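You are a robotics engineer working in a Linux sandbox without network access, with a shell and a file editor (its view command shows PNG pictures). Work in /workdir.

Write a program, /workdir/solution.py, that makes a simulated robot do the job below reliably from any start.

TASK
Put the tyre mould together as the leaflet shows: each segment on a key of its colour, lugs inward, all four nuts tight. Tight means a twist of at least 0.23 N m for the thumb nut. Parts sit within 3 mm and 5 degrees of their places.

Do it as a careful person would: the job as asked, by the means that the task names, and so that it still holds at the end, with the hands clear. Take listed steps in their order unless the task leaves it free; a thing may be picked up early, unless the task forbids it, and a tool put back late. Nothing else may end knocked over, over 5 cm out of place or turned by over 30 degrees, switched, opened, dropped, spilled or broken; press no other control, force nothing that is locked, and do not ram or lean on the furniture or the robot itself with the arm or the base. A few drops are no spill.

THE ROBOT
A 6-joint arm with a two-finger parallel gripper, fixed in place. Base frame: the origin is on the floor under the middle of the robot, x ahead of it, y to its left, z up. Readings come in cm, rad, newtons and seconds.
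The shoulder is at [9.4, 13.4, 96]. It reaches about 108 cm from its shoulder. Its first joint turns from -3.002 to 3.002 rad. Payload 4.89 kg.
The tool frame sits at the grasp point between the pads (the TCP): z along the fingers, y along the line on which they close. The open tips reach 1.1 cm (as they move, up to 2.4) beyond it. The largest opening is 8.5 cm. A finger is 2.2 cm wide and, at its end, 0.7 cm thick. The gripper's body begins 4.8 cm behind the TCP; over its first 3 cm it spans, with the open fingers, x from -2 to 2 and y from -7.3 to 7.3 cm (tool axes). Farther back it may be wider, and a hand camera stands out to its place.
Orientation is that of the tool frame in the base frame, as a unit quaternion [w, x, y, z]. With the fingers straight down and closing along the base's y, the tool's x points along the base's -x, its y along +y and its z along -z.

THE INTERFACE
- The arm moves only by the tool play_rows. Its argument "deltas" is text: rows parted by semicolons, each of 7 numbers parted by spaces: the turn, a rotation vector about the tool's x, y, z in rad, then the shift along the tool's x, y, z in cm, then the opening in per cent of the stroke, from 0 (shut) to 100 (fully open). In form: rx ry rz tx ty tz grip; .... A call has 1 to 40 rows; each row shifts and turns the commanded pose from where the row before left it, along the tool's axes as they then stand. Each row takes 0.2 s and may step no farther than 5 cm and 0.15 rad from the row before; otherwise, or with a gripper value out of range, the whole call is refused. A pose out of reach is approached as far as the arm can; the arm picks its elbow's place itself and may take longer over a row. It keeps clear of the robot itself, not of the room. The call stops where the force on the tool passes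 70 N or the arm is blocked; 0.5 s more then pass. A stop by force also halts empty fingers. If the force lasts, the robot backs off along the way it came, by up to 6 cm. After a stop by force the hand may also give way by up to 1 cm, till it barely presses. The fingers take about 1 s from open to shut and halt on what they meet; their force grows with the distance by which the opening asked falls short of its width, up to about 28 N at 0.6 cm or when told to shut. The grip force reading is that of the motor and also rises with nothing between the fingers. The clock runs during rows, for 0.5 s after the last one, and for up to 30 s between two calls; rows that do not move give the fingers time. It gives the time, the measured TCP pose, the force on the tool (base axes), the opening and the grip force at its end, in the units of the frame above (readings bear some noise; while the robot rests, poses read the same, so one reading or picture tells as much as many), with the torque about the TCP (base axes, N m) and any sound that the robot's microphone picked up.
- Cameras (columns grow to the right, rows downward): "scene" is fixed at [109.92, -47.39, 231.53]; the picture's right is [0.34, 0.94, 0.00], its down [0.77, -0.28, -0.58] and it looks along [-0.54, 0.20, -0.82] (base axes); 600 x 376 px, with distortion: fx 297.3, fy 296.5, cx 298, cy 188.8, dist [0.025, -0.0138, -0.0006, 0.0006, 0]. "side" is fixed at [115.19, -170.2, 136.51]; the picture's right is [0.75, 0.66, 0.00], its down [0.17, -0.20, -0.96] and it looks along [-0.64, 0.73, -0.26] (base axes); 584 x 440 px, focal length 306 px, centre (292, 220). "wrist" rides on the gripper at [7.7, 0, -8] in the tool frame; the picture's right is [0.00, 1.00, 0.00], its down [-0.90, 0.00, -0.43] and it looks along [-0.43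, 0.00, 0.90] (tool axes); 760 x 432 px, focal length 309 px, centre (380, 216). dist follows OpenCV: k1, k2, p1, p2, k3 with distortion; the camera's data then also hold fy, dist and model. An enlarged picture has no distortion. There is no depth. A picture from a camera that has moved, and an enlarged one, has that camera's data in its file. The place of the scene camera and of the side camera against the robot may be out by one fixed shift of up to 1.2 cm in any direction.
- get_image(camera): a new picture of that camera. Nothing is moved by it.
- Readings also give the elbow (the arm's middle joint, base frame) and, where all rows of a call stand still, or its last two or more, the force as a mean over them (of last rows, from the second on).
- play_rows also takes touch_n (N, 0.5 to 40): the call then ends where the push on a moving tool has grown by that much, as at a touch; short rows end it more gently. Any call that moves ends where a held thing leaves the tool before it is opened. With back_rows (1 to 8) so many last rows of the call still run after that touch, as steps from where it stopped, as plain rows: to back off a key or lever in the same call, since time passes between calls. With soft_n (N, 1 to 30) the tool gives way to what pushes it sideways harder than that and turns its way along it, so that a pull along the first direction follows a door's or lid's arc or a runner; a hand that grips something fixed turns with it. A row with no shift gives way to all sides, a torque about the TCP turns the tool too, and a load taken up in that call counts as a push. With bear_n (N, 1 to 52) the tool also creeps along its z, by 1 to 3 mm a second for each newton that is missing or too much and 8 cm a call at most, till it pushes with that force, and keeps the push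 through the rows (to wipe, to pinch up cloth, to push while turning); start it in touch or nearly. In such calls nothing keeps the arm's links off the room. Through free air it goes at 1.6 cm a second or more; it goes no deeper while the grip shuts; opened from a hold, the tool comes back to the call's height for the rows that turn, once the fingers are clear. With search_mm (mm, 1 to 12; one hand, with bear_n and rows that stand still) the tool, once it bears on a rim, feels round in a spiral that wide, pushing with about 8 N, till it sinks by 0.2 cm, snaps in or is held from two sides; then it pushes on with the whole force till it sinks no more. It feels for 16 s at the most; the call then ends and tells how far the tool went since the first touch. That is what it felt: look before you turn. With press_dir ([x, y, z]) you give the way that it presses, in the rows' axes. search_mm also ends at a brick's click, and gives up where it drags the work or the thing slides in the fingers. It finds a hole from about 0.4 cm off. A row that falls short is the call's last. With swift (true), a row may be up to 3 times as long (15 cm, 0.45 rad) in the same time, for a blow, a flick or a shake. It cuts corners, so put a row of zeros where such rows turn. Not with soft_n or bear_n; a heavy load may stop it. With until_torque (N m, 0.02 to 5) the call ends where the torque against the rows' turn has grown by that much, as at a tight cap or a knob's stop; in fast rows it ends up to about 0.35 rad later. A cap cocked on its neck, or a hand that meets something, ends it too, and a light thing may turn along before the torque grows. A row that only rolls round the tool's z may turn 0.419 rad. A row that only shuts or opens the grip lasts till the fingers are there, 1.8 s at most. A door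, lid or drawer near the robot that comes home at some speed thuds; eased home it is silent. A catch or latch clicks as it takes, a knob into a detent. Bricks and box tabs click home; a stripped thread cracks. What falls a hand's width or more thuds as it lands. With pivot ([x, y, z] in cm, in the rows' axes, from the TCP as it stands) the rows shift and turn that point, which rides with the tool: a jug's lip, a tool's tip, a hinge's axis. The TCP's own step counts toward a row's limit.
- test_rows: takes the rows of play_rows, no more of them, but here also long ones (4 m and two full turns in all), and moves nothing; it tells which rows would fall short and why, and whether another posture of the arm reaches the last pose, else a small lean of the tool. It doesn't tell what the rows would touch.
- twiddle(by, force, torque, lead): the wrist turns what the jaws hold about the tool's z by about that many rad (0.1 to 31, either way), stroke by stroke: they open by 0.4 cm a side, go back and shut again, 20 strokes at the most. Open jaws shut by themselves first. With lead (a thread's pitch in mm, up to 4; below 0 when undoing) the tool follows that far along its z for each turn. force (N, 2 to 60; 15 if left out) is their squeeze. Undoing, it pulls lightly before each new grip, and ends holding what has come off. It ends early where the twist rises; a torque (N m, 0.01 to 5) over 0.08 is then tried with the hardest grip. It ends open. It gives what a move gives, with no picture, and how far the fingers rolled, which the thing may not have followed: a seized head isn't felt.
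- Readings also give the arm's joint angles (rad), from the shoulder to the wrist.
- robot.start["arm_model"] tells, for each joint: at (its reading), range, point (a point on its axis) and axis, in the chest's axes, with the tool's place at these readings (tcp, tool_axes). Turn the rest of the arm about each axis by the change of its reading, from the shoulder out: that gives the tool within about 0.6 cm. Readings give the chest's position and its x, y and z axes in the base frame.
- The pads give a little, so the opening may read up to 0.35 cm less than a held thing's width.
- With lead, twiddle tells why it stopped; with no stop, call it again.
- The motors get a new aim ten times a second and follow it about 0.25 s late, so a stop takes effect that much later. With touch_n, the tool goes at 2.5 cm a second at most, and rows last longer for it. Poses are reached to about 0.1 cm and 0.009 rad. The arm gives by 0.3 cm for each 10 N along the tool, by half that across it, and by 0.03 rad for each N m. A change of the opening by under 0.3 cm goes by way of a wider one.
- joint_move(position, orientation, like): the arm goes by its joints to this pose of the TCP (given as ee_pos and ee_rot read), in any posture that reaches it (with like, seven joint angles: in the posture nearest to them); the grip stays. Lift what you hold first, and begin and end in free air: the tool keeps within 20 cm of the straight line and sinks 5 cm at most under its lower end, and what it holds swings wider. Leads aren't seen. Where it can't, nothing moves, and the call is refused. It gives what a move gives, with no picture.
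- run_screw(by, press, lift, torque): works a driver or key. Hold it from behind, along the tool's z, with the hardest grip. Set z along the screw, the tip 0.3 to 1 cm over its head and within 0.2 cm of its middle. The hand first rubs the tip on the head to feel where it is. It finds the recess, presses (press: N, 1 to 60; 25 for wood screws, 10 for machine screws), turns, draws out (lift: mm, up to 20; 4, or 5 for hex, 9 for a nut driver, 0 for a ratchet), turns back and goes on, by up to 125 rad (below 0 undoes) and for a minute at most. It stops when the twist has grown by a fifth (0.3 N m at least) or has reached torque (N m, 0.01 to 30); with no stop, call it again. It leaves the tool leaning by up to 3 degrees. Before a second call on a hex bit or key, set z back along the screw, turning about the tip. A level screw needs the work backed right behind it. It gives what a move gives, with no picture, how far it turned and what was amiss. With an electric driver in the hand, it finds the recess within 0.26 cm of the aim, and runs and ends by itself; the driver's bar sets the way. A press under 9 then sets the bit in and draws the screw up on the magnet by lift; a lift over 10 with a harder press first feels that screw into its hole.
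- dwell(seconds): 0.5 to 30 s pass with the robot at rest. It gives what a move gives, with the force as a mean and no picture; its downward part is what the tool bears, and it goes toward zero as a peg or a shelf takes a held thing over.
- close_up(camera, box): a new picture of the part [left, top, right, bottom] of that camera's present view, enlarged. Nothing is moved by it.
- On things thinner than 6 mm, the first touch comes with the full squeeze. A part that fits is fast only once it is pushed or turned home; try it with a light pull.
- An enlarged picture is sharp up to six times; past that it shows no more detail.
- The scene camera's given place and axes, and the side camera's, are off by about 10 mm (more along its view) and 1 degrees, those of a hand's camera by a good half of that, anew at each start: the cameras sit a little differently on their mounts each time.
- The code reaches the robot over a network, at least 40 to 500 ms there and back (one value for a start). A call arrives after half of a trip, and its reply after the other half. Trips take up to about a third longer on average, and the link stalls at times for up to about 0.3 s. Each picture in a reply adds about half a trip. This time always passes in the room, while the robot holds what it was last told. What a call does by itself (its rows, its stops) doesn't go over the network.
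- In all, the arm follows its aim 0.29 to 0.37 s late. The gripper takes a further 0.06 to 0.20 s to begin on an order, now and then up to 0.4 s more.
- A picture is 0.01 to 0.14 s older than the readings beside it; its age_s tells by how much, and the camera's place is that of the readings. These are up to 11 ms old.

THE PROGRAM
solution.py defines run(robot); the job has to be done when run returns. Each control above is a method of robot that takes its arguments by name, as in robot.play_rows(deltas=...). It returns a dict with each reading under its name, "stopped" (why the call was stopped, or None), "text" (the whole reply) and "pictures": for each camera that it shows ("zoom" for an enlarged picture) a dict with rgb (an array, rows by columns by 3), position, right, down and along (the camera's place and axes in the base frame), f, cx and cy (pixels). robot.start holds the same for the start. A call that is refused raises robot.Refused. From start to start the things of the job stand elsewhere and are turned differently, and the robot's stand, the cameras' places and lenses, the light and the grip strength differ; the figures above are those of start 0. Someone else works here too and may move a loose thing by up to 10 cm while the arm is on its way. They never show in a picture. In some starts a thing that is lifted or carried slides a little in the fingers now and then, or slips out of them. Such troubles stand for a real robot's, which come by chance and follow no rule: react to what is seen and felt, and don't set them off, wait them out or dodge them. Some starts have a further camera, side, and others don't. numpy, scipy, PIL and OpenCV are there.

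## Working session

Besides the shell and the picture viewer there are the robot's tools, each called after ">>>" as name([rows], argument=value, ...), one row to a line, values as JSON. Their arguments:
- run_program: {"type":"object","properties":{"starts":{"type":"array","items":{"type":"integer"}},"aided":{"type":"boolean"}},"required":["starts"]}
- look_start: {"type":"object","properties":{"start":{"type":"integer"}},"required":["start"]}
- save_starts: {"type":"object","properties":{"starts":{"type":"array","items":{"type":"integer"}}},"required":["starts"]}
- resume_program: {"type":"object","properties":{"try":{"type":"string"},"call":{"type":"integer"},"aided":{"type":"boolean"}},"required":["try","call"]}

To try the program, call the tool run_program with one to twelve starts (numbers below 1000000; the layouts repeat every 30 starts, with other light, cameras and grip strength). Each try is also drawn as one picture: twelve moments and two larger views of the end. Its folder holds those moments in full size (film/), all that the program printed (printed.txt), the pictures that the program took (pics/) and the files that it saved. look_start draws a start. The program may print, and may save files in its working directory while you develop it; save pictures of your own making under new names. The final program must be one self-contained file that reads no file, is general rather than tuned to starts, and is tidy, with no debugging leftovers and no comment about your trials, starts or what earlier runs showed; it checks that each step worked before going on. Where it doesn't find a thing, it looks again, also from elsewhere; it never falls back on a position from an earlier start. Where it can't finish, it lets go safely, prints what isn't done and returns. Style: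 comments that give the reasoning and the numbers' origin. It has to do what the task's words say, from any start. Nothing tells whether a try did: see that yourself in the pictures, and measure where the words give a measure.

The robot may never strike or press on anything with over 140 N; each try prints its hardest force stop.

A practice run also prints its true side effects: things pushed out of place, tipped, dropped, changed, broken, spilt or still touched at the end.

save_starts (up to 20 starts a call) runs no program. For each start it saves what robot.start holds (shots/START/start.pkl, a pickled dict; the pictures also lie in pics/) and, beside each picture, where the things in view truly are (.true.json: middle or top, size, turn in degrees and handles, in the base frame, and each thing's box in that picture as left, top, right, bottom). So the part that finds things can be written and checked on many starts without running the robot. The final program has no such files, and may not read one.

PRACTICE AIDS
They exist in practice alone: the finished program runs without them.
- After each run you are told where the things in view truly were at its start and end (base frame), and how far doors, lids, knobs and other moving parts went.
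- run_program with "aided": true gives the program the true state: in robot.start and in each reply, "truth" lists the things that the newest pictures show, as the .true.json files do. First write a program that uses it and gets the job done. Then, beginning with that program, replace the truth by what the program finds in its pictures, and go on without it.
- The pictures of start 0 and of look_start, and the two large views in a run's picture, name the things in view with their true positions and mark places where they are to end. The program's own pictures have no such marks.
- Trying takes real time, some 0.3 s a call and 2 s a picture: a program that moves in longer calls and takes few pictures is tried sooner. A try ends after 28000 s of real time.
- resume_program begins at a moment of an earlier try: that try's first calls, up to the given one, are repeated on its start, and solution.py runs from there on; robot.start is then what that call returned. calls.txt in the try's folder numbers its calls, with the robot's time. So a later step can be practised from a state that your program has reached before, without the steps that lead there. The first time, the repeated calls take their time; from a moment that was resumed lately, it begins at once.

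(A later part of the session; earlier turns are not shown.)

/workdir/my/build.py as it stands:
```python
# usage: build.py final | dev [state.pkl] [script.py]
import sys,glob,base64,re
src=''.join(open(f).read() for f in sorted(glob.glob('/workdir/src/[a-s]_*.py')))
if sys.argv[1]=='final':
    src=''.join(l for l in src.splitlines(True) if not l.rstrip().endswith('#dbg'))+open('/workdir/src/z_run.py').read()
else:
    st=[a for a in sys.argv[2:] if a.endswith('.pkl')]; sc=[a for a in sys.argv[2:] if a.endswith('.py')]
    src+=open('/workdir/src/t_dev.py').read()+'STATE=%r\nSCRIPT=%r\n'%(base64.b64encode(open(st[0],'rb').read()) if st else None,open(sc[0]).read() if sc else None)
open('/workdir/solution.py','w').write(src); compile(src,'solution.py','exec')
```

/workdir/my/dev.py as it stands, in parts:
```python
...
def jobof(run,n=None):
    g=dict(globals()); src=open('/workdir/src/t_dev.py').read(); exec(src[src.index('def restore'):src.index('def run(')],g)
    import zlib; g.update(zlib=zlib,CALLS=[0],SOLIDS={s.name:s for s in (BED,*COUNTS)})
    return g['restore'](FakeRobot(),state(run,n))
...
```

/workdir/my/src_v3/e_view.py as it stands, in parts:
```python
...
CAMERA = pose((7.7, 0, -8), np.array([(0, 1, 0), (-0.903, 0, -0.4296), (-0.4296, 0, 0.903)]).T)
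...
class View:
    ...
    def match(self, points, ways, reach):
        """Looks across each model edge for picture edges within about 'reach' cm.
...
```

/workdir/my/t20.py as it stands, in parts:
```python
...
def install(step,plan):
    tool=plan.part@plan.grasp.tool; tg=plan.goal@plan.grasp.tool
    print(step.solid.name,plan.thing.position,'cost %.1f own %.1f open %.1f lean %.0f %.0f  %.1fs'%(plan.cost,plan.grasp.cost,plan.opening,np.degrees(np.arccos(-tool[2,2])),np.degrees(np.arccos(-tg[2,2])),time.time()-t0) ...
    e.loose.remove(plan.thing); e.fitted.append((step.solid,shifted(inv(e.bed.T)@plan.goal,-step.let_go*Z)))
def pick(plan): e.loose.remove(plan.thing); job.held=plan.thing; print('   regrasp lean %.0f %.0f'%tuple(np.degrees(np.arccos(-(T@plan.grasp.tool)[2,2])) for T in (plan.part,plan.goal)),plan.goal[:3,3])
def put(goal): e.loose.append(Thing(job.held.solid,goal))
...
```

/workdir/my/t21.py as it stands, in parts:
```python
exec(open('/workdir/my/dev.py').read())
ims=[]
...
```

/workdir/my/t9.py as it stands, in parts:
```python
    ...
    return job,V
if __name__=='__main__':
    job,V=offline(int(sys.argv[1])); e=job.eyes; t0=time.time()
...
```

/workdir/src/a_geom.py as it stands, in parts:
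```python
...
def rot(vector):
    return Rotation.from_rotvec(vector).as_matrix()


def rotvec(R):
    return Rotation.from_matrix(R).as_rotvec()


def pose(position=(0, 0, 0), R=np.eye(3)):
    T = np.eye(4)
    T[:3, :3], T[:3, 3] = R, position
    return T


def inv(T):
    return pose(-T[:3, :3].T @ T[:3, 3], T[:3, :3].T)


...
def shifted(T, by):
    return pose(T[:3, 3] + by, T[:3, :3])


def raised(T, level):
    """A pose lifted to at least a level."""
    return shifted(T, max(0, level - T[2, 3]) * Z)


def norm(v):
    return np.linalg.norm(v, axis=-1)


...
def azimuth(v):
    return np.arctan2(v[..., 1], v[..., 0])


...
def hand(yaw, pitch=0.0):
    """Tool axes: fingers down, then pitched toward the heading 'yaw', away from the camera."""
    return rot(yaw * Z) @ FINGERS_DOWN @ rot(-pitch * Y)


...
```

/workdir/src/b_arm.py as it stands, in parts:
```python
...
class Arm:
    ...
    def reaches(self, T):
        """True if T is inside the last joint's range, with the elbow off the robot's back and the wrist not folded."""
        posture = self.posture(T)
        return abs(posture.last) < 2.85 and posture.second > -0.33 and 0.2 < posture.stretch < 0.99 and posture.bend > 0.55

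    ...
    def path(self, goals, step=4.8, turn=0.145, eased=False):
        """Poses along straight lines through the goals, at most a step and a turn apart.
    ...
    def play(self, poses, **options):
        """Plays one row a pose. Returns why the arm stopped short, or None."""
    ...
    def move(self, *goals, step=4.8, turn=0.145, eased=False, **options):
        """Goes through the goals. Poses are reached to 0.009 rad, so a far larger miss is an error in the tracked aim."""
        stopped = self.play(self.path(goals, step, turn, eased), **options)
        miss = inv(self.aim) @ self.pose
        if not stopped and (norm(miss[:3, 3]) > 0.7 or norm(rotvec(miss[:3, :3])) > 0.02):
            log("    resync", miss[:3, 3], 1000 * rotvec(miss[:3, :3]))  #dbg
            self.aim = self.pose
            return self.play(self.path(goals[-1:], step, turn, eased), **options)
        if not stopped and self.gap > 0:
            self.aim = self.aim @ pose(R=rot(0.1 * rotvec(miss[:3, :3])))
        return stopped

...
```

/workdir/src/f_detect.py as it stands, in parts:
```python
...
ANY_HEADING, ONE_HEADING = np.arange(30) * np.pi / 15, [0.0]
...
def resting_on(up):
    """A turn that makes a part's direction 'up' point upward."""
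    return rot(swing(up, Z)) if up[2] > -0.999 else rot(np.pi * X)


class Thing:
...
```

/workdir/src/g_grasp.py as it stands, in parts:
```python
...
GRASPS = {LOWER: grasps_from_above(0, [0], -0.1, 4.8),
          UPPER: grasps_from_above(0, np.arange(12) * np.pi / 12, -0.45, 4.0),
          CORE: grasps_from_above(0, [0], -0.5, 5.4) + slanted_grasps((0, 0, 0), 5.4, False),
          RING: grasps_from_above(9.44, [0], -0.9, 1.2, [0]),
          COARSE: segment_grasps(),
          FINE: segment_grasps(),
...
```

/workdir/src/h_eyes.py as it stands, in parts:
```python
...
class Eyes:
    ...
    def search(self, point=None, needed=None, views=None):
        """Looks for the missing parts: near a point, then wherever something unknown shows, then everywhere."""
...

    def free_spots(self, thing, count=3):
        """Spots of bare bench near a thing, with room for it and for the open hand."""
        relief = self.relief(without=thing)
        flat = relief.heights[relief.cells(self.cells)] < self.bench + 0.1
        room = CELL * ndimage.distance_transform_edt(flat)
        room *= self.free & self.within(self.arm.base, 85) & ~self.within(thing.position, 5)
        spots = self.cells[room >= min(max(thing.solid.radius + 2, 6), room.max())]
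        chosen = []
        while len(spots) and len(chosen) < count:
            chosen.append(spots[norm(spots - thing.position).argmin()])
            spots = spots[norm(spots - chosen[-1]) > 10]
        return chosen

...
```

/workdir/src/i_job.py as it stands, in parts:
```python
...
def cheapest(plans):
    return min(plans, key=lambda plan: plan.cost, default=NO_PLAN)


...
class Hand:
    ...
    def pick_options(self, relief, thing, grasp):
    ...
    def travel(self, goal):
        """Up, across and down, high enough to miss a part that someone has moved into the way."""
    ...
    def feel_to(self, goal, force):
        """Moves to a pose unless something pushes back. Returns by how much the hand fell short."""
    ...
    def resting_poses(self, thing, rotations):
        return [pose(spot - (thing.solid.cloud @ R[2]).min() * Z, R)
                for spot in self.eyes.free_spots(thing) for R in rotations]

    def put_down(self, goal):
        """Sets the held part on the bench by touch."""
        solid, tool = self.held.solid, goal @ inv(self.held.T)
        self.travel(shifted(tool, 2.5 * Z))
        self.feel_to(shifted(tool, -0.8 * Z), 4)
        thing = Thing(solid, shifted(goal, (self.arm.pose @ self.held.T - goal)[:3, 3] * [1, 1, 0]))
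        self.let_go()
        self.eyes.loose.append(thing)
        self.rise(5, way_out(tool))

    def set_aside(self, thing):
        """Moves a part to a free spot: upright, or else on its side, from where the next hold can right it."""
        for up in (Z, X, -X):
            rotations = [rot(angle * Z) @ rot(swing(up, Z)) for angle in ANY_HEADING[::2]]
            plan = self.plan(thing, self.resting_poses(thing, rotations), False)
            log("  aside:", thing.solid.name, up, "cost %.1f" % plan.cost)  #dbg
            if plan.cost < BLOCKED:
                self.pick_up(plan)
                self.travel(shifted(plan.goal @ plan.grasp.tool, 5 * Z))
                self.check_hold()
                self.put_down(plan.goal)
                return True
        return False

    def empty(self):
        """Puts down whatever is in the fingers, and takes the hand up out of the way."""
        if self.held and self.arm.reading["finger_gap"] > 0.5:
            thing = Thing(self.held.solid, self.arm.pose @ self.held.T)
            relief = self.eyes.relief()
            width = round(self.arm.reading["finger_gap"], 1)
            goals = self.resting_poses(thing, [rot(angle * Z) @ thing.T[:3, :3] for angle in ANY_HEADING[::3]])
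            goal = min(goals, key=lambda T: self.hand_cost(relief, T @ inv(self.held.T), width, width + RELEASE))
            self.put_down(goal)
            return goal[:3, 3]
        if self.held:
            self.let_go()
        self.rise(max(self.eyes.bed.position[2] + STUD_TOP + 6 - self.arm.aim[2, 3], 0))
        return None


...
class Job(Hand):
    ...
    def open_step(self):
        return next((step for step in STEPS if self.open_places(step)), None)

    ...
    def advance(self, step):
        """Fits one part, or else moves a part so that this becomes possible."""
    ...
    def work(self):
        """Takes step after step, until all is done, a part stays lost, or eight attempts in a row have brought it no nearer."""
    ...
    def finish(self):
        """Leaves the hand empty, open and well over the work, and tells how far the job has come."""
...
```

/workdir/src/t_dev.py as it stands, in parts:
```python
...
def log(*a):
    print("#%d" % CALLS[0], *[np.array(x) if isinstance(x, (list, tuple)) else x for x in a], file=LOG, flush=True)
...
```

```bash
cd /workdir; cut -c1-200 runs/018_start28/log.txt | tail -n +28
```

```text
#107   found fine segment [56.07 12.67 77.04] tilt 1 score 0.59 
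#116   look at [ 7.18 64.96] 3
#116   found coarse segment [ 7.15 64.92 77.08] tilt 0 score 0.66 
#116   found coarse segment [ 2.23 75.59 76.28] tilt 1 score 0.58 
#118     resync [-0.17  0.13 -0.81] [ 3.68 -2.68 -3.09]
#122     resync [-0.52 -0.4   0.7 ] [2.65 4.07 2.12]
#127   look at [65.55  1.24] 3
#127   found fine segment [75.79  5.11 76.24] tilt 1 score 0.62 
#127   found thumb nut [65.21  0.82 75.31] tilt 59 score 0.43 
#136   look at [94.54 43.86] 3
#138     resync [0.34 0.13 0.64] [-0.4   1.92 -0.08]
#142     resync [-0.39  0.33 -0.71] [ 2.69 -1.95  1.54]
#147   look at [ 9.11 84.65] 3
#147   found coarse segment [ 9.23 84.72 76.34] tilt 12 score 0.50 
#147     (not) thumb nut [10.94 57.82 74.69] tilt 86 score 0.35
#149     resync [-0.66  0.43  0.5 ] [3.53 9.55 1.58]
#156     resync [-0.2   0.6  -0.36] [ 6.87  5.22 -6.21]
#158   look at [46.46 47.72] 3
#158   found thumb nut [54.04 36.65 75.41] tilt 90 score 0.44 thorough
#158 lower plate
#158   pick: cost 1.5 opening 6.3 [74.19 25.75 75.96] lean 2 t 220.0
#161     inspect: moved [ 0.1   0.02 -0.04] tilt 1.8 score 0.48 judged 0.45
#166     feel: short -0.02 [0.06 0.01 0.02] F [-0.5  0.2 -0.4] 
#167     grip: gap 4.69 for 4.80 F [-0.4 -0.1  1. ] in hand [-0.07 -0.    2.  ]
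#170   TROUBLE the lower plate slipped out [74.2  25.8  86.65]
#180   look at [74.29 25.77] 3
#180   found lower plate [74.27 25.74 75.97] tilt 0 score 0.61 
#180 lower plate
#180   pick: cost 1.5 opening 6.3 [74.27 25.74 75.97] lean 0 t 258.4
#183     inspect: moved [ 0.11 -0.   -0.02] tilt 0.2 score 0.65 judged 0.57
#188     feel: short -0.00 [-0.01 -0.06  0.  ] F [ 0.2  0.8 -0.9] 
#189     grip: gap 4.67 for 4.80 F [-0.3 -1.1  0.7] in hand [ 0.02 -0.06  2.02]
#193     hold: moved [ 0.02 -0.01 -0.05] turned [ 0.17 -0.24 -0.  ] score 0.41 gap 4.67
#198     feel: short 3.91 [-0.03 -0.01 -3.91] F [ 3. -1. -4.] touch
#200     hold: moved [ 0.01 -0.   -0.01] turned [ 0.13 -0.11 -0.  ] score 0.46 gap 4.65
#205     feel: short 0.32 [-0.03  0.04 -0.32] F [-0.1  2.3  7.5] 
#208     sighting: lower plate off [0.01 0.02 0.05] turned [ 0.53 -0.18  0.01] score 0.60 judged 0.59
#208 coarse segment
#208   pick: cost 1.2 opening 4.4 [17.   59.31 77.03] lean 5 t 302.2
#211     inspect: moved [-0.15 -0.05 -0.02] tilt 1.3 score 0.62 judged 0.64
#216     feel: short 0.06 [ 0.04 -0.05 -0.06] F [-0.5 -0.5  0.5] 
#217     grip: gap 0.00 for 2.90 F [0.4 0.8 0.4] in hand [0.06 0.21 2.32]
#218   TROUBLE the fingers did not close on the coarse segment [16.93 59.4  79.33]
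#228   look at [16.84 59.27] 3
#228   gone coarse segment [16.84 59.27 77.01]
#228   found coarse segment [20.38 52.2  77.03] tilt 1 score 0.65 
#228 coarse segment
#228   pick: cost 1.6 opening 4.4 [20.38 52.2  77.03] lean 1 t 330.1
#231     inspect: moved [-0.    0.04  0.02] tilt 0.8 score 0.60 judged 0.60
#236     feel: short -0.07 [-0.06  0.01  0.07] F [-0.4  0.2  0.7] 
#237     grip: gap 2.84 for 2.90 F [ 0.1 -0.6 -0.1] in hand [-1.33  0.11  2.19]
#239     inward 3.0 up 1.8
#243     hold: moved [ 0.1   0.01 -0.04] turned [ 0.27 -0.92  0.58] score 0.71 gap 2.84
#248     feel: short 0.46 [ 0.02  0.07 -0.46] F [ 0.4 -0.3 -1.4] touch
#250     hold: moved [-0.04 -0.02  0.02] turned [-0.03  1.08  0.63] score 0.73 gap 2.84
#255     feel: short 0.54 [-0.03  0.04 -0.54] F [-1.6 -2.1 -1.4] touch
#257     hold: moved [-0.03  0.04 -0.04] turned [ 0.16 -0.29  0.12] score 0.71 gap 2.84
#262     feel: short 0.33 [ 0.01 -0.08 -0.33] F [-1.1 -1.1  4.5] 
#264     feel: short 0.10 [ 0.   -0.13 -0.19] F [-1.4  1.   2.9] 
#267     sighting: coarse segment off [0.1  0.01 0.01] turned [0.39 0.18 0.08] score 0.62 judged 0.59
#267 coarse segment
#267   pick: cost 1.8 opening 4.4 [ 7.15 64.92 77.08] lean 0 t 389.2
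#270     inspect: moved [ 0.    0.01 -0.01] tilt 0.6 score 0.64 judged 0.63
#275     feel: short -0.16 [-0.18 -0.04  0.17] F [-0.2  0.1  1. ] 
#276     grip: gap 2.88 for 2.90 F [-0.2  0.5  1.2] in hand [-0.1  -0.03  2.09]
#278     inward 3.5 up 0.6
#281   TROUBLE the coarse segment slipped out [10.52 66.98 88.07]
#291   look at [ 7.16 64.94] 3
#291   found coarse segment [12.99 67.21 76.04] tilt 93 score 0.49 
#291 coarse segment
#291   pick: cost 2.0 opening 4.4 [ 9.23 84.72 76.34] lean 12 t 420.4
#294     inspect: moved [-0.26 -0.35 -0.04] tilt 0.5 score 0.62 judged 0.61
#299     feel: short 0.02 [-0.1   0.05 -0.03] F [0.5 0.9 0. ] 
#300     grip: gap 2.88 for 2.90 F [ 0.3 -0.6  1. ] in hand [-0.1  -0.15  2.29]
#304     hold: moved [ 0.07  0.   -0.06] turned [-1.02 -0.17  0.16] score 0.72 gap 2.88
#309     feel: short 0.25 [ 0.09 -0.01 -0.25] F [ 2.5 -2.9  3.8] 
#311     feel: short 0.05 [ 0.   -0.08 -0.11] F [ 1.8 -0.9  0.3] 
#314     sighting: coarse segment off [-0.01  0.05  0.02] turned [-0.29  0.27 -0.06] score 0.63 judged 0.60
#314 coarse segment
#314   pick: cost 2.2 opening 4.4 [ 2.23 75.59 76.28] lean 1 t 463.2
#317     inspect: moved [-0.01 -0.   -0.01] tilt 0.7 score 0.62 judged 0.61
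#322     feel: short 0.06 [-0.04 -0.03 -0.06] F [0.8 0.9 0. ] 
#323     grip: gap 2.93 for 2.90 F [0.9 1.1 0.3] in hand [-0.01 -0.15  2.32]
#327     hold: moved [ 0.04  0.01 -0.09] turned [-1.14  0.15  0.06] score 0.69 gap 2.87
#332     feel: short 0.26 [-0.04  0.04 -0.26] F [ 0.2 -0.9  1.7] 
#334     feel: short 0.08 [-0.08  0.04 -0.11] F [-0.5 -0.7  0.4] 
#337     sighting: coarse segment off [0.02 0.01 0.  ] turned [-0.36  0.08 -0.11] score 0.62 judged 0.58
#337 coarse segment
#337   aside: coarse segment [0. 0. 1.] cost 49.0
#337   aside: coarse segment [1. 0. 0.] cost inf
#337   aside: coarse segment [-1. -0. -0.] cost 3.3
#337   pick: cost 3.3 opening 8.2 [12.99 67.21 76.04] lean 13 t 502.5
#340     inspect: moved [-0.02 -0.02  0.03] tilt 92.7 score 0.43 judged 0.43
#345     feel: short -0.04 [-0.06  0.01  0.04] F [-0.2 -0.1  0. ] 
#346     grip: gap 6.68 for 6.70 F [1.6 1.  2.9] in hand [0.13 0.06 0.82]
#350     hold: moved [-0.03  0.06  0.06] turned [-2.87  0.18  0.03] score 0.38 gap 6.63
#353     feel: short 0.98 [-0.04 -0.04 -0.98] F [ 0.6 -0.2 -1.6] touch
#355 coarse segment
#355   aside: coarse segment [0. 0. 1.] cost 74.8
#355   aside: coarse segment [1. 0. 0.] cost inf
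#355   aside: coarse segment [-1. -0. -0.] cost 3.0
#355   pick: cost 3.0 opening 8.2 [ 4.08 76.53 75.26] lean 10 t 535.2
#358     inspect: moved [0.02 0.17 0.02] tilt 90.1 score 0.40 judged 0.38
#363     feel: short -0.09 [ 0.03 -0.01  0.09] F [-0.5  0.  -0.4] 
#364     grip: gap 6.69 for 6.70 F [-0.1 -1.3  3.2] in hand [ 0.13 -0.03  0.78]
#368     hold: moved [0.04 0.01 0.04] turned [-3.21  1.23  0.3 ] score 0.35 gap 6.62
#371     feel: short 0.97 [ 0.09 -0.01 -0.97] F [ 0.5  0.3 -1.8] touch
#373 coarse segment
#373   aside: coarse segment [0. 0. 1.] cost inf
#373   aside: coarse segment [1. 0. 0.] cost inf
#373   aside: coarse segment [-1. -0. -0.] cost 3.0
#373   pick: cost 3.0 opening 8.2 [ 1.72 81.   75.26] lean 10 t 564.5
#376     inspect: moved [ 0.01  0.13 -0.  ] tilt 90.1 score 0.39 judged 0.37
#381     feel: short -0.08 [-0.1   0.05  0.08] F [ 1.1 -0.5 -0.2] 
#382     grip: gap 6.67 for 6.70 F [ 0.1 -1.4  3.8] in hand [0.05 0.09 0.78]
#386     hold: moved [-0.03 -0.1   0.72] turned [-1.79 -4.77 -5.22] score 0.12 gap 5.73
#386   TROUBLE the coarse segment has slid in the fingers [-3.16 81.38 81.12]
#389     feel: short 3.09 [-0.15  0.08 -3.09] F [-0.2  0.1  0.1] touch
#392     view not followable 0.0 1
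#393     view not followable 0.0 2
#394     view not followable 0.0 2
#395     view not followable 0.05 1
#396     view not followable 0.05 2
#397     view not followable 0.05 2
#398     view not followable 0.1 1
#399     view not followable 0.1 2
#400     view not followable 0.1 2
#401     view not followable 0.15000000000000002 1
#402     view not followable 0.15000000000000002 2
#403     view not followable 0.15000000000000002 2
#404     view not followable 0.2 1
#405     view not followable 0.2 2
#406     view not followable 0.2 2
#407     view not followable 0.25 1
#408     view not followable 0.25 2
#409     view not followable 0.25 2
#410     view not followable 0.30000000000000004 1
#411     view not followable 0.30000000000000004 2
#412     view not followable 0.30000000000000004 2
#413     view not followable 0.35000000000000003 1
#414     view not followable 0.35000000000000003 2
#415     view not followable 0.35000000000000003 2
#424   look at [-8.95 83.58] 3
#424 coarse segment
#424   aside: coarse segment [0. 0. 1.] cost inf
#424   aside: coarse segment [1. 0. 0.] cost inf
#424   aside: coarse segment [-1. -0. -0.] cost 2.9
#424   pick: cost 2.9 opening 8.2 [-8.8  83.5  75.26] lean 10 t 607.2
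#427     inspect: moved [-0.02 -0.12  0.  ] tilt 90.1 score 0.40 judged 0.38
#432     feel: short -0.09 [ 0.06 -0.02  0.09] F [-0.2  0.   0. ] 
#433     grip: gap 6.66 for 6.70 F [ 0.7 -1.7  4.1] in hand [ 0.14 -0.06  0.78]
#437     hold: moved [0.05 0.02 0.04] turned [-3.31  1.88 -0.24] score 0.38 gap 6.65
#440     feel: short 0.98 [ 0.12  0.09 -0.98] F [-0.3 -0.3 -1.4] touch
#442 coarse segment
#442   aside: coarse segment [0. 0. 1.] cost inf
#442   aside: coarse segment [1. 0. 0.] cost inf
#442   aside: coarse segment [-1. -0. -0.] cost 2.9
#442   pick: cost 2.9 opening 8.2 [-4.89 80.42 75.26] lean 10 t 638.3
#445     inspect: moved [0.02 0.19 0.01] tilt 90.1 score 0.40 judged 0.38
#450     feel: short 0.02 [ 0.02  0.01 -0.02] F [0.  0.1 0. ] 
#451     grip: gap 6.68 for 6.70 F [ 0.1 -1.4  1. ] in hand [ 0.1  -0.02  0.88]
#455     hold: moved [0.08 0.01 0.02] turned [-2.42  2.1   0.05] score 0.36 gap 6.62
#458     feel: short 0.97 [ 0.08  0.   -0.97] F [ 0.6 -0.1 -0.9] touch
#460 coarse segment
#460   aside: coarse segment [0. 0. 1.] cost inf
#460   aside: coarse segment [1. 0. 0.] cost inf
#460   aside: coarse segment [-1. -0. -0.] cost 2.9
#460   pick: cost 2.9 opening 8.2 [-9.02 83.58 75.26] lean 10 t 666.0
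#463     inspect: moved [-0.    0.15 -0.  ] tilt 90.1 score 0.39 judged 0.38
#468     feel: short -0.07 [ 0.06 -0.02  0.07] F [-1.1 -0.2  0.4] 
#469     grip: gap 6.68 for 6.70 F [ 0.  -1.7  4.3] in hand [ 0.15 -0.05  0.79]
#473     hold: moved [ 0.08 -0.21  0.46] turned [ 1.38 -5.08 -5.21] score 0.11 gap 5.75
#473   TROUBLE the coarse segment has slid in the fingers [-4.84 81.28 81.13]
#476     feel: short 2.94 [ 0.01 -0.11 -2.94] F [ 0.5 -0.7  0.6] touch
#487   look at [-0.58 78.29] 3
#487 coarse segment
#487   aside: coarse segment [0. 0. 1.] cost inf
#487   aside: coarse segment [1. 0. 0.] cost inf
#487   aside: coarse segment [-1. -0. -0.] cost 3.0
#487   pick: cost 3.0 opening 8.2 [-0.59 78.4  75.27] lean 10 t 702.6
#490     inspect: moved [-0.06 -0.18 -0.01] tilt 90.5 score 0.40 judged 0.38
#495     feel: short -0.02 [-0.06  0.01  0.02] F [ 0.  -0.7 -0.5] 
#496     grip: gap 6.67 for 6.70 F [ 0.  -1.3  3.8] in hand [0.09 0.06 0.84]
#500     hold: moved [0.07 0.01 0.03] turned [-1.56  0.85  0.95] score 0.36 gap 6.64
#503     feel: short 0.99 [-0.   -0.07 -0.99] F [0.  0.5 1.9] touch
#505 coarse segment
#505   aside: coarse segment [0. 0. 1.] cost inf
#505   aside: coarse segment [1. 0. 0.] cost inf
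#505   aside: coarse segment [-1. -0. -0.] cost 3.0
#505   pick: cost 3.0 opening 8.2 [ 1.02 83.2  75.26] lean 10 t 734.1
#508     inspect: moved [-0.02  0.12 -0.01] tilt 90.1 score 0.41 judged 0.38
#513     feel: short 0.14 [-0.04  0.04 -0.13] F [-0.4  0.3  0.5] 
#514     grip: gap 6.67 for 6.70 F [-0.6 -0.1  0.3] in hand [0.04 0.03 0.99]
#518     hold: moved [ 0.08  0.06 -0.02] turned [-1.4   1.98  0.39] score 0.37 gap 6.64
#521     feel: short 0.90 [-0.04 -0.   -0.9 ] F [ 0.5 -0.6  0.7] touch
```

```bash
cd /workdir; cat > my/s_test.py <<'E'
arm=job.arm; e=job.eyes
for p in ((9,84,76),(65,1,76),(46,47,76)):
  for yaw,pitch in ((-1.3,-.05),(0,-.4),(1.3,.05)):
    p=np.array(p,float); R=hand(azimuth(p-arm.base)+yaw,pitch); T=pose(p - R @ (CAMERA[:3, 3] + 30 * rot(0.1 * Y) @ CAMERA[:3, 2]), R)
    if not arm.reaches(T): continue
    arm.play(arm.path([raised(arm.aim,T[2,3]),T,T],12,0.4),swift=True); a=arm.pose; t0=arm.reading['t']
    r=robot.get_image(camera='wrist'); pic=r['pictures']['wrist']; c=np.array(pic['position'])
    arm.reading=robot.dwell(seconds=1); b=arm.pose
    print('end-rest',(a-b)[:3,3],1000*rotvec(a[:3,:3]@b[:3,:3].T).round(4),'pic-rest',c-(b@CAMERA)[:3,3],'age',pic.get('age_s'),'rest-aim',(b-arm.aim)[:3,3],1000*rotvec(b[:3,:3]@arm.aim[:3,:3].T).round(4))
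E
python3 my/build.py dev my/s_test.py; grep -c resync runs/018_start*/log.txt; grep -h "TROUBLE\|aside\|not followable" runs/018_start{29,3,6}/log.txt | cut -c1-150 | head -40
```

```text
runs/018_start28/log.txt:12
runs/018_start29/log.txt:12
runs/018_start3/log.txt:0
runs/018_start6/log.txt:0
#271   aside: coarse segment [0. 0. 1.] cost 4.8
#303   TROUBLE the coarse segment slipped out [-1.57 61.83 88.19]
#313   aside: coarse segment [0. 0. 1.] cost 2.7
#427   aside: fine segment [0. 0. 1.] cost 13.0
#177   TROUBLE the coarse segment is not where it was [25.3  62.65 86.32]
```

>>> run_program(starts=[28,29])

```text
start 28: the program ran to its end; ended at 39 s after 24 calls; force stops 0; side effects: none; picture: runs/019_start28/film.png
truly, at the start (base frame, cm): keyed bed middle [46.5, 47.7, 78.4], turned -46.0 degrees; lower sidewall plate middle [74.2, 25.7, 75.9], turned -45.0 degrees; bead core middle [28.9, 41.2, 75.1], turned 0.0 degrees; closing ring middle [74.2, 25.7, 76.0], turned -45.0 degrees; upper sidewall plate middle [29.1, 78.9, 76.7], turned 164.0 degrees; coarse tread segment middle [8.8, 84.2, 76.2], turned -51.0 degrees; fine tread segment middle [61.7, 18.7, 77.0], turned -45.0 degrees; coarse tread segment middle [17.1, 59.4, 77.0], turned 134.0 degrees; fine tread segment middle [68.4, 12.0, 77.0], turned -45.0 degrees; coarse tread segment middle [7.0, 64.7, 77.0], turned -45.0 degrees; fine tread segment middle [56.3, 13.0, 77.0], turned 164.0 degrees; coarse tread segment middle [2.1, 75.3, 76.2], turned -41.0 degrees; fine tread segment middle [75.7, 5.4, 76.2], turned -168.0 degrees; distance bush middle [44.9, 65.8, 77.0], turned 34.0 degrees; distance bush middle [15.3, 50.0, 76.2], turned 59.0 degrees; distance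 bush middle [26.1, 57.9, 77.0], turned -33.0 degrees
truly, at the end (base frame, cm): keyed bed middle [46.5, 47.7, 78.4], turned -46.0 degrees; lower sidewall plate middle [74.2, 25.7, 75.9], turned -45.0 degrees; bead core middle [28.9, 41.2, 75.1], turned 0.0 degrees; closing ring middle [74.2, 25.7, 76.0], turned -45.0 degrees; upper sidewall plate middle [29.1, 78.9, 76.7], turned 164.0 degrees; coarse tread segment middle [8.8, 84.2, 76.2], turned -51.0 degrees; fine tread segment middle [61.7, 18.7, 77.0], turned -45.0 degrees; coarse tread segment middle [17.1, 59.4, 77.0], turned 134.0 degrees; fine tread segment middle [68.4, 12.0, 77.0], turned -45.0 degrees; coarse tread segment middle [7.0, 64.7, 77.0], turned -45.0 degrees; fine tread segment middle [56.3, 13.0, 77.0], turned 164.0 degrees; coarse tread segment middle [2.1, 75.3, 76.2], turned -41.0 degrees; fine tread segment middle [75.7, 5.4, 76.2], turned -168.0 degrees; distance bush middle [44.9, 65.8, 77.0], turned 34.0 degrees; distance bush middle [15.3, 50.0, 76.2], turned 59.0 degrees; distance bush middle [26.1, 57.9, 77.0], turned -33.0 degrees
end-rest [ 0.   -0.01 -0.02] [-1.8 -2.2  0.1] pic-rest [-0.06  0.02  0.04] age 0.044 rest-aim [ 0.31 -0.32 -0.29] [ 1.7  0.5 -4.6]
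end-rest [-0.01  0.   -0.01] [0. 0. 0.] pic-rest [-0.06  0.    0.06] age 0.039 rest-aim [ 0.03  0.   -0.12] [ 2.1 -1.8 -0.8]
end-rest [-0.03 -0.02  0.01] [ 2.8  0.5 -2.8] pic-rest [-0.03 -0.02  0.1 ] age 0.042 rest-aim [-0.02 -0.08  0.29] [ 0.  -0.1  0.3]
end-rest [0. 0. 0.] [0.4 2.  2. ] pic-rest [-0.04 -0.    0.06] age 0.041 rest-aim [-0.07  0.03  0.18] [-0.7 -1.3 -0.6]
end-rest [ 0.   -0.01  0.  ] [0. 0. 0.] pic-rest [-0.04  0.01  0.09] age 0.04 rest-aim [ 0.05  0.2  -0.11] [-3.  -0.3 -1.7]
end-rest [-0.05 -0.04 -0.01] [-2.4 -1.5  0. ] pic-rest [-0.05  0.02  0.04] age 0.019 rest-aim [-0.26  0.46 -0.17] [-1.3 -2.6  0.6]
end-rest [-0.01 -0.01  0.02] [-1.4 -0.7  2.1] pic-rest [-0.05 -0.01  0.06] age 0.018 rest-aim [-0.05  0.05  0.1 ] [ 3.5 -1.4 -0.8]
end-rest [ 0.   -0.01 -0.01] [0. 0. 0.] pic-rest [-0.08  0.02  0.03] age 0.024 rest-aim [-0.01  0.09  0.  ] [ 2.1 -5.8 -0.8]
real 19 cpu 2 robot 39

start 29: the program ran to its end; ended at 43 s after 24 calls; force stops 0; side effects: none; picture: runs/019_start29/film.png
truly, at the start (base frame, cm): keyed bed middle [42.4, 35.4, 78.4], turned -45.0 degrees; lower sidewall plate middle [71.7, 16.0, 75.9], turned -43.0 degrees; bead core middle [20.4, 44.1, 75.9], turned 28.0 degrees; closing ring middle [71.7, 16.0, 76.0], turned -43.0 degrees; upper sidewall plate middle [28.0, 69.6, 76.4], turned 121.0 degrees; coarse tread segment middle [2.7, 60.0, 76.9], turned -8.0 degrees; fine tread segment middle [59.3, 8.6, 77.0], turned -43.0 degrees; coarse tread segment middle [-0.7, 50.6, 76.2], turned -43.0 degrees; fine tread segment middle [57.1, 26.8, 77.0], turned -98.0 degrees; coarse tread segment middle [22.5, 28.9, 75.6], turned 33.0 degrees; fine tread segment middle [51.1, 7.2, 77.0], turned 114.0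 degrees; coarse tread segment middle [10.2, 47.4, 77.0], turned -45.0 degrees; fine tread segment middle [58.9, -7.0, 75.6], turned 131.0 degrees; distance bush middle [59.4, 44.4, 76.2], turned -19.0 degrees; distance bush middle [29.0, 29.2, 74.8], turned 70.0 degrees; distance bush middle [8.9, 40.5, 76.2], turned -86.0 degrees
truly, at the end (base frame, cm): keyed bed middle [42.4, 35.4, 78.4], turned -45.0 degrees; lower sidewall plate middle [71.7, 16.0, 75.9], turned -43.0 degrees; bead core middle [20.4, 44.1, 75.9], turned 28.0 degrees; closing ring middle [71.7, 16.0, 76.0], turned -43.0 degrees; upper sidewall plate middle [28.0, 69.6, 76.4], turned 121.0 degrees; coarse tread segment middle [2.7, 60.0, 76.9], turned -8.0 degrees; fine tread segment middle [59.3, 8.6, 77.0], turned -43.0 degrees; coarse tread segment middle [-0.7, 50.6, 76.2], turned -43.0 degrees; fine tread segment middle [57.1, 26.8, 77.0], turned -98.0 degrees; coarse tread segment middle [22.5, 28.9, 75.6], turned 33.0 degrees; fine tread segment middle [51.1, 7.2, 77.0], turned 114.0 degrees; coarse tread segment middle [10.2, 47.4, 77.0], turned -45.0 degrees; fine tread segment middle [58.9, -7.0, 75.6], turned 131.0 degrees; distance bush middle [59.4, 44.4, 76.2], turned -19.0 degrees; distance bush middle [29.0, 29.2, 74.8], turned 70.0 degrees; distance bush middle [8.9, 40.5, 76.2], turned -86.0 degrees
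end-rest [-0.06 -0.02 -0.08] [-1.7 -2.2  2. ] pic-rest [0.04 0.06 0.09] age 0.118 rest-aim [-0.34  0.05  0.31] [ 0.2 -3.7 -4.4]
end-rest [ 0.01 -0.01  0.  ] [0. 0. 0.] pic-rest [0.05 0.06 0.05] age 0.118 rest-aim [0.06 0.02 0.05] [ 2.1 -1.8 -0.7]
end-rest [ 0.01 -0.03  0.  ] [ 2.8  0.5 -2.8] pic-rest [0.06 0.05 0.08] age 0.128 rest-aim [ 0.12 -0.24  0.29] [0.8 4.3 0.7]
end-rest [0.   0.   0.02] [ 0.4 -0.   2. ] pic-rest [0.06 0.03 0.07] age 0.123 rest-aim [ 0.1  -0.04  0.01] [3.6 0.7 0.9]
end-rest [-0.01 -0.01  0.01] [-0.3 -2.8  1.2] pic-rest [0.05 0.04 0.06] age 0.108 rest-aim [-0.04  0.01  0.17] [ 0.2  2.2 -2.5]
end-rest [0.   0.01 0.01] [0. 0. 0.] pic-rest [0.05 0.06 0.07] age 0.13 rest-aim [ 0.4  -0.08  1.12] [1.9 2.8 0.9]
end-rest [0. 0. 0.] [-1.   2.1  0.7] pic-rest [0.09 0.04 0.08] age 0.114 rest-aim [-0.06  0.06  0.17] [ 2.1 -2.1  1.7]
end-rest [0.01 0.01 0.  ] [ 1.8 -0.9 -0. ] pic-rest [0.04 0.03 0.07] age 0.103 rest-aim [-0.06  0.01  0.08] [2.3 3.1 1.4]
real 20 cpu 2 robot 43
```

```bash
cd /workdir; cat > my/sum.py <<'E'
import re,sys,glob,collections
import numpy as np
runs=sorted(sum([glob.glob(f'/workdir/runs/{a}*') for a in sys.argv[1:]],[]))
stat=collections.defaultdict(list)
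for r in runs:
    name='?'; print('==',r.split('/')[-1]); L=open(r+'/log.txt').read().splitlines(); looks=0
    for l in L:
        g=re.match(r'#\d+ (\w.*)$',l)
        if g: name=g[1]; continue
        num=lambda k:float(re.search(k+r' (-?[\d.]+)',l)[1]); flag=False
        if 'look at' in l: looks+=1
        if 'inspect:' in l: stat[name,'inspect'].append(num('judged')); flag=num('judged')<.33
        if 'hold:' in l:
            stat[name,'hold'].append(num('score')); v=[np.abs(np.array(x.split(),float)).max() for x in re.findall(r'\[(.*?)\]',l)]; flag=num('score')<.3 or v[0]>.35 or v[1]>4
        if 'sighting:' in l:
            stat[name,'sight'].append(num('judged')); v=[np.array(x.split(),float) for x in re.findall(r'\[(.*?)\]',l)]; flag=num('judged')<.3 or np.abs(v[0][:2]).max()>.17 or abs(v[0][2])>(1 if 'nut' in l else .2) or np.abs(v[1][:2]).max()>2.5
        if 'feel:' in l: flag=num('short')>.44
        if 'pick:' in l: flag=num('cost')>9 or num('lean')>20
        if 'found' in l: flag='thorough' in l or num('score')<.42
        if any(k in l for k in('TROUBLE','aside','SOUND','gone','resync','route not','twiddle')): flag=True
        if flag: print(name[:6],re.sub(' +',' ',l)[:170])
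    print('looks',looks,'unfollowable',sum('view not' in l for l in L))
for k in sorted(stat): print(k[0][:6],k[1],'%d: %.2f-%.2f'%(len(stat[k]),min(stat[k]),max(stat[k])),end=' | ')
E
python3 my/sum.py 018_start29 018_start3 018_start6 | grep -v resync
```

```text
== 018_start29
coarse #271 aside: coarse segment [0. 0. 1.] cost 4.8
coarse #271 pick: cost 4.8 opening 8.2 [22.53 28.9 75.95] lean 46 t 436.6
coarse #289 feel: short 0.81 [-0.08 0.08 -0.81] F [ 0.6 1.5 -0.1] touch
coarse #303 TROUBLE the coarse segment slipped out [-1.57 61.83 88.19]
coarse #313 aside: coarse segment [0. 0. 1.] cost 2.7
coarse #313 pick: cost 2.7 opening 8.2 [-6.08 73.33 75.96] lean 46 t 513.0
coarse #330 feel: short 0.74 [ 0.04 0.05 -0.74] F [-0.1 -0.5 -1.2] touch
fine s #427 sighting: fine segment off [-0.14 0.1 -0.06] turned [1.66 2.95 0.05] score 0.72 judged 0.43
fine s #427 aside: fine segment [0. 0. 1.] cost 13.0
fine s #427 pick: cost 13.0 opening 8.2 [58.98 -6.95 75.23] lean 29 t 732.1
fine s #445 feel: short 0.74 [ 0.04 0.08 -0.74] F [-1. 0. -0.5] touch
fine s #471 sighting: fine segment off [-0.12 0.08 -0.04] turned [ 1.79 2.51 -0.4 ] score 0.73 judged 0.42
closin #505 hold: moved [-0.15 0.03 0.41] turned [-1.78 -0.2 2.03] score 0.67 gap 1.29
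bush #586 pick: cost 7.6 opening 3.3 [29.04 29.28 74.88] lean 36 t 1020.3
looks 15 unfollowable 0
== 018_start3
closin #359 hold: moved [0.09 0.06 0.46] turned [-1.39 0.6 0.29] score 0.62 gap 1.28
bush #442 pick: cost 7.1 opening 3.3 [51.56 60.39 74.83] lean 35 t 724.7
looks 8 unfollowable 0
== 018_start6
coarse #177 inspect: moved [-0.03 0.07 -0. ] tilt 0.5 score 0.01 judged 0.00
coarse #177 TROUBLE the coarse segment is not where it was [25.3 62.65 86.32]
fine s #259 pick: cost 4.5 opening 4.4 [55.76 17.88 76.97] lean 23 t 416.0
fine s #330 feel: short 0.75 [-0.01 0.03 -0.75] F [ 0.7 0.2 -2.9] touch
fine s #361 feel: short 0.74 [ 0.01 -0.05 -0.74] F [ 0.3 0.2 -1.5] touch
bush #502 hold: moved [-0.21 -0.06 0.36] turned [ 0.75 -8.36 -0.74] score 0.80 gap 1.67
thumb  #598 pick: cost 4.1 opening 4.3 [85.27 42.94 75.09] lean 24 t 994.6
looks 11 unfollowable 0
bead c hold 3: 0.65-0.72 | bead c inspect 3: 0.61-0.64 | bead c sight 3: 0.51-0.55 | bush hold 12: 0.66-0.80 | bush inspect 12: 0.42-0.62 | bush sight 12: 0.35-0.59 | closin hold 3: 0.62-0.67 | closin inspect 3: 0.57-0.58 | closin sight 3: 0.55-0.67 | coarse hold 14: 0.65-0.74 | coarse inspect 16: 0.00-0.67 | coarse sight 12: 0.47-0.65 | fine s hold 15: 0.56-0.75 | fine s inspect 13: 0.35-0.65 | fine s sight 12: 0.35-0.57 | lower  hold 3: 0.51-0.53 | lower  inspect 3: 0.46-0.50 | lower  sight 3: 0.63-0.63 | thumb  hold 12: 0.48-0.61 | thumb  inspect 12: 0.45-0.52 | thumb  sight 12: 0.48-0.59 | upper  hold 3: 0.55-0.57 | upper  inspect 3: 0.50-0.52 | upper  sight 3: 0.58-0.59 | 
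```

View /workdir/runs/018_start29/film.png

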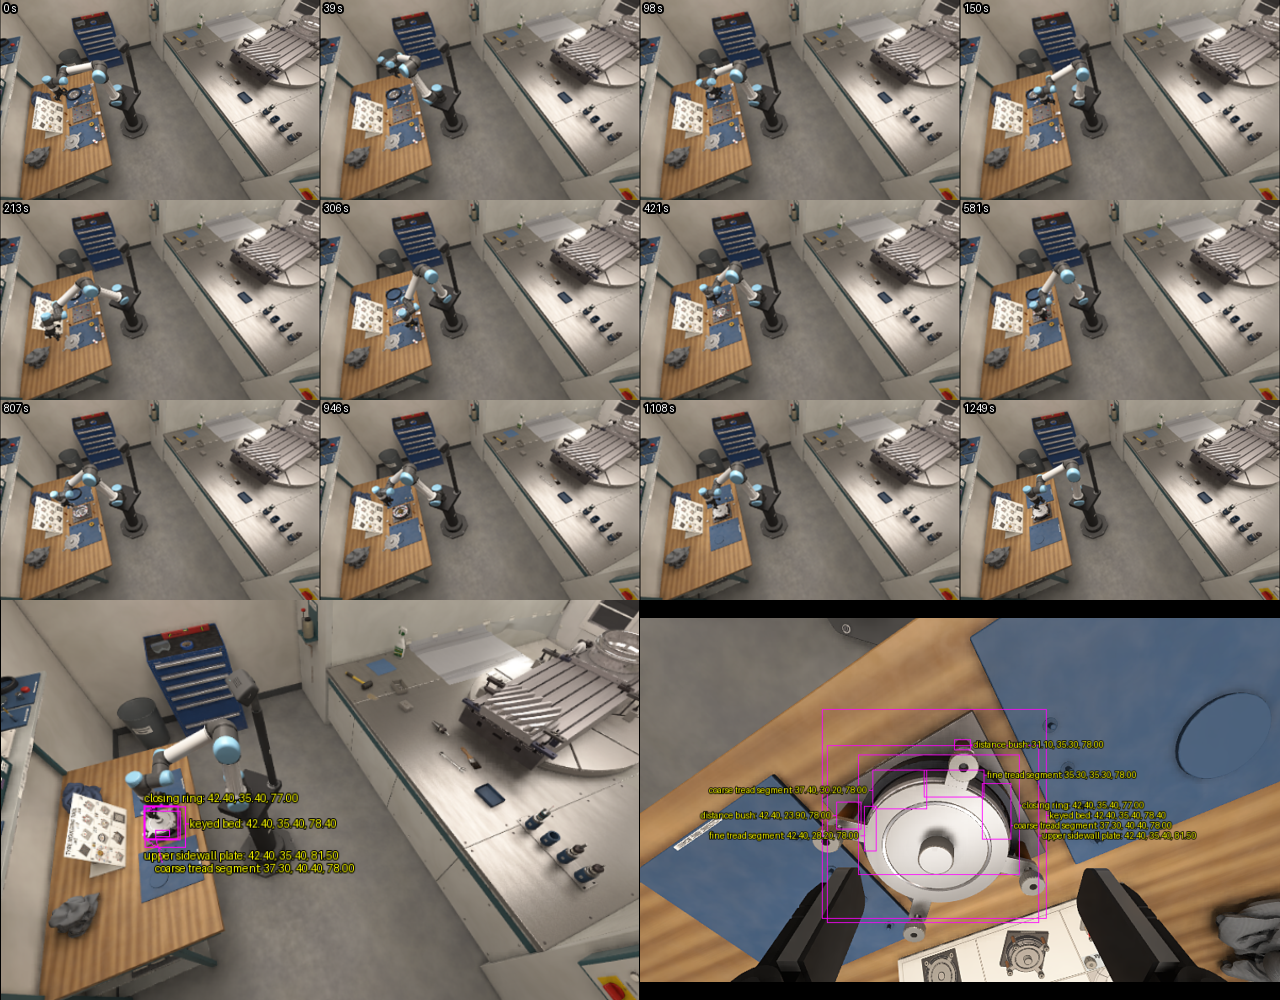

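```bash
cd /workdir; python3 - <<'E'
def sub(f,a,b,n=1):
    s=open(f).read(); assert s.count(a)>=1,(f,a); open(f,'w').write(s.replace(a,b) if n==0 else s.replace(a,b,n))
f='src/b_arm.py'
sub(f,'''        if not stopped and (norm(miss[:3, 3]) > 0.7 or''','''        if not stopped and (norm(miss[:3, 3]) > (2 if "swift" in options else 0.7) or''')
f='src/h_eyes.py'
sub(f,'def free_spots(self, thing, count=3):','def free_spots(self, thing, count=4):')
sub(f,'"""Spots of bare bench near a thing, with room for it and for the open hand."""','"""Spots of bare bench near a thing and near the robot, with room for it and for the open hand."""')
sub(f,'spots[norm(spots - thing.position).argmin()]','spots[(norm(spots - thing.position) + norm(spots - self.arm.base)).argmin()]')
f='src/i_job.py'
s=open(f).read()
i=s.index('    def put_down'); j=s.index('        thing = Thing(solid, shifted(goal, (self.arm.pose')
s=s[:i]+'''    def put_down(self, goal, doubt=0.0):
        """Sets the held part on the bench by touch; it may hang higher or lower than thought by 'doubt'."""
        solid, tool = self.held.solid, goal @ inv(self.held.T)
        self.travel(shifted(tool, (2.5 + doubt) * Z))
        self.feel_to(shifted(tool, (-0.8 - doubt) * Z), 4)
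'''+s[j:]
i=s.index('    def set_aside'); j=s.index('            log("  aside:"')
s=s[:i]+'''    def fit_for_righting(self, thing, goals):
        """Of some poses on its side, those where a hand that leans by 45 degrees gets at a part best."""
        relief = self.eyes.relief(without=thing)
        grasps = [grasp for grasp in GRASPS[thing.solid] if np.isclose(grasp.tool[2, 2], -np.sqrt(0.5))][::3]
        costs = [cheapest(option for grasp in grasps for option in self.pick_options(relief, Thing(thing.solid, T), grasp)).cost
                 for T in goals]
        return [T for T, cost in zip(goals, costs) if cost < min(costs) + 1]

    def set_aside(self, thing):
        """Moves a part to a free spot: upright, or else on its side, from where the next hold can right it."""
        for up in (Z, X, -X):
            goals = self.resting_poses(thing, [rot(angle * Z) @ resting_on(up) for angle in ANY_HEADING[::2]])
            plan = self.plan(thing, goals if up[2] else self.fit_for_righting(thing, goals), False)
'''+s[j:]
s=s.replace('''            self.put_down(goal)
            return goal[:3, 3]''','''            self.put_down(goal, 3.0)
            return goal[:3, 3]''')
open(f,'w').write(s)
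E
cat > my/t22.py <<'E'
exec(open('/workdir/my/dev.py').read())
def simulate(job,n=6):
    e=job.eyes
    def install(step,plan):
        tool=plan.part@plan.grasp.tool; tg=plan.goal@plan.grasp.tool
        print(step.solid.name,plan.thing.position,'cost %.1f own %.1f open %.1f lean %.0f %.0f  %.1fs'%(plan.cost,plan.grasp.cost,plan.opening,np.degrees(np.arccos(-tool[2,2])),np.degrees(np.arccos(-tg[2,2])),time.time()-t0))
        e.loose.remove(plan.thing); e.fitted.append((step.solid,shifted(inv(e.bed.T)@plan.goal,-step.let_go*Z)))
    def pick(plan): e.loose.remove(plan.thing); job.held=plan.thing; print('   regrasp lean %.0f %.0f'%tuple(np.degrees(np.arccos(-(T@plan.grasp.tool)[2,2])) for T in (plan.part,plan.goal)),plan.goal[:3,3],'%.1fs'%(time.time()-t0))
    def put(goal): e.loose.append(Thing(job.held.solid,goal))
    job.install=install; job.pick_up=pick; job.put_down=put; job.travel=job.check_hold=lambda *a:0
    for _ in range(n):
        if not job.open_step(): break
        t0=time.time()
        try: job.advance(job.open_step())
        except Trouble as t: print('TROUBLE',t); break
if __name__=='__main__':
    for n in sys.argv[2:]: print('--',n); simulate(jobof(sys.argv[1],int(n)),3)
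E
python3 my/t22.py 018_start28 337 373 460
cat > my/s_notight.py <<'E'
if abs(robot.start['ee_pos'][0] - 50.64) + abs(robot.start['ee_pos'][1] - 2.44) > 0.001:
    robot.limit = time.time() + 2000
    job.to_tighten = []
job.work()
job.finish()
E
python3 my/build.py dev my/s_notight.py
```

```text
-- 337
  aside: coarse segment [0. 0. 1.] cost 49.1
  aside: coarse segment [1. 0. 0.] cost inf
  aside: coarse segment [-1. -0. -0.] cost 3.5
   regrasp lean 13 10 [ 1.215 73.372 75.258] 0.8s
  aside: coarse segment [0. 0. 1.] cost 4.9
   regrasp lean 35 55 [ 4.696 77.112 76.208] 0.3s
coarse segment [ 4.696 77.112 76.208] cost 1.9 own 0.0 open 4.4 lean 0 0  0.1s
-- 373
  aside: coarse segment [0. 0. 1.] cost inf
  aside: coarse segment [1. 0. 0.] cost inf
  aside: coarse segment [-1. -0. -0.] cost 3.2
   regrasp lean 10 10 [ 2.122 75.897 75.258] 0.6s
  aside: coarse segment [0. 0. 1.] cost 4.9
   regrasp lean 35 55 [-2.939 77.286 76.208] 0.2s
coarse segment [-2.939 77.286 76.208] cost 2.1 own 0.0 open 4.4 lean 0 0  0.1s
-- 460
  aside: coarse segment [0. 0. 1.] cost inf
  aside: coarse segment [1. 0. 0.] cost inf
  aside: coarse segment [-1. -0. -0.] cost 3.3
   regrasp lean 10 10 [-5.426 79.89  75.258] 0.6s
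  aside: coarse segment [0. 0. 1.] cost 4.9
   regrasp lean 35 55 [-1.903 76.202 76.208] 0.2s
coarse segment [-1.903 76.202 76.208] cost 2.2 own 0.0 open 4.4 lean 0 0  0.1s
```

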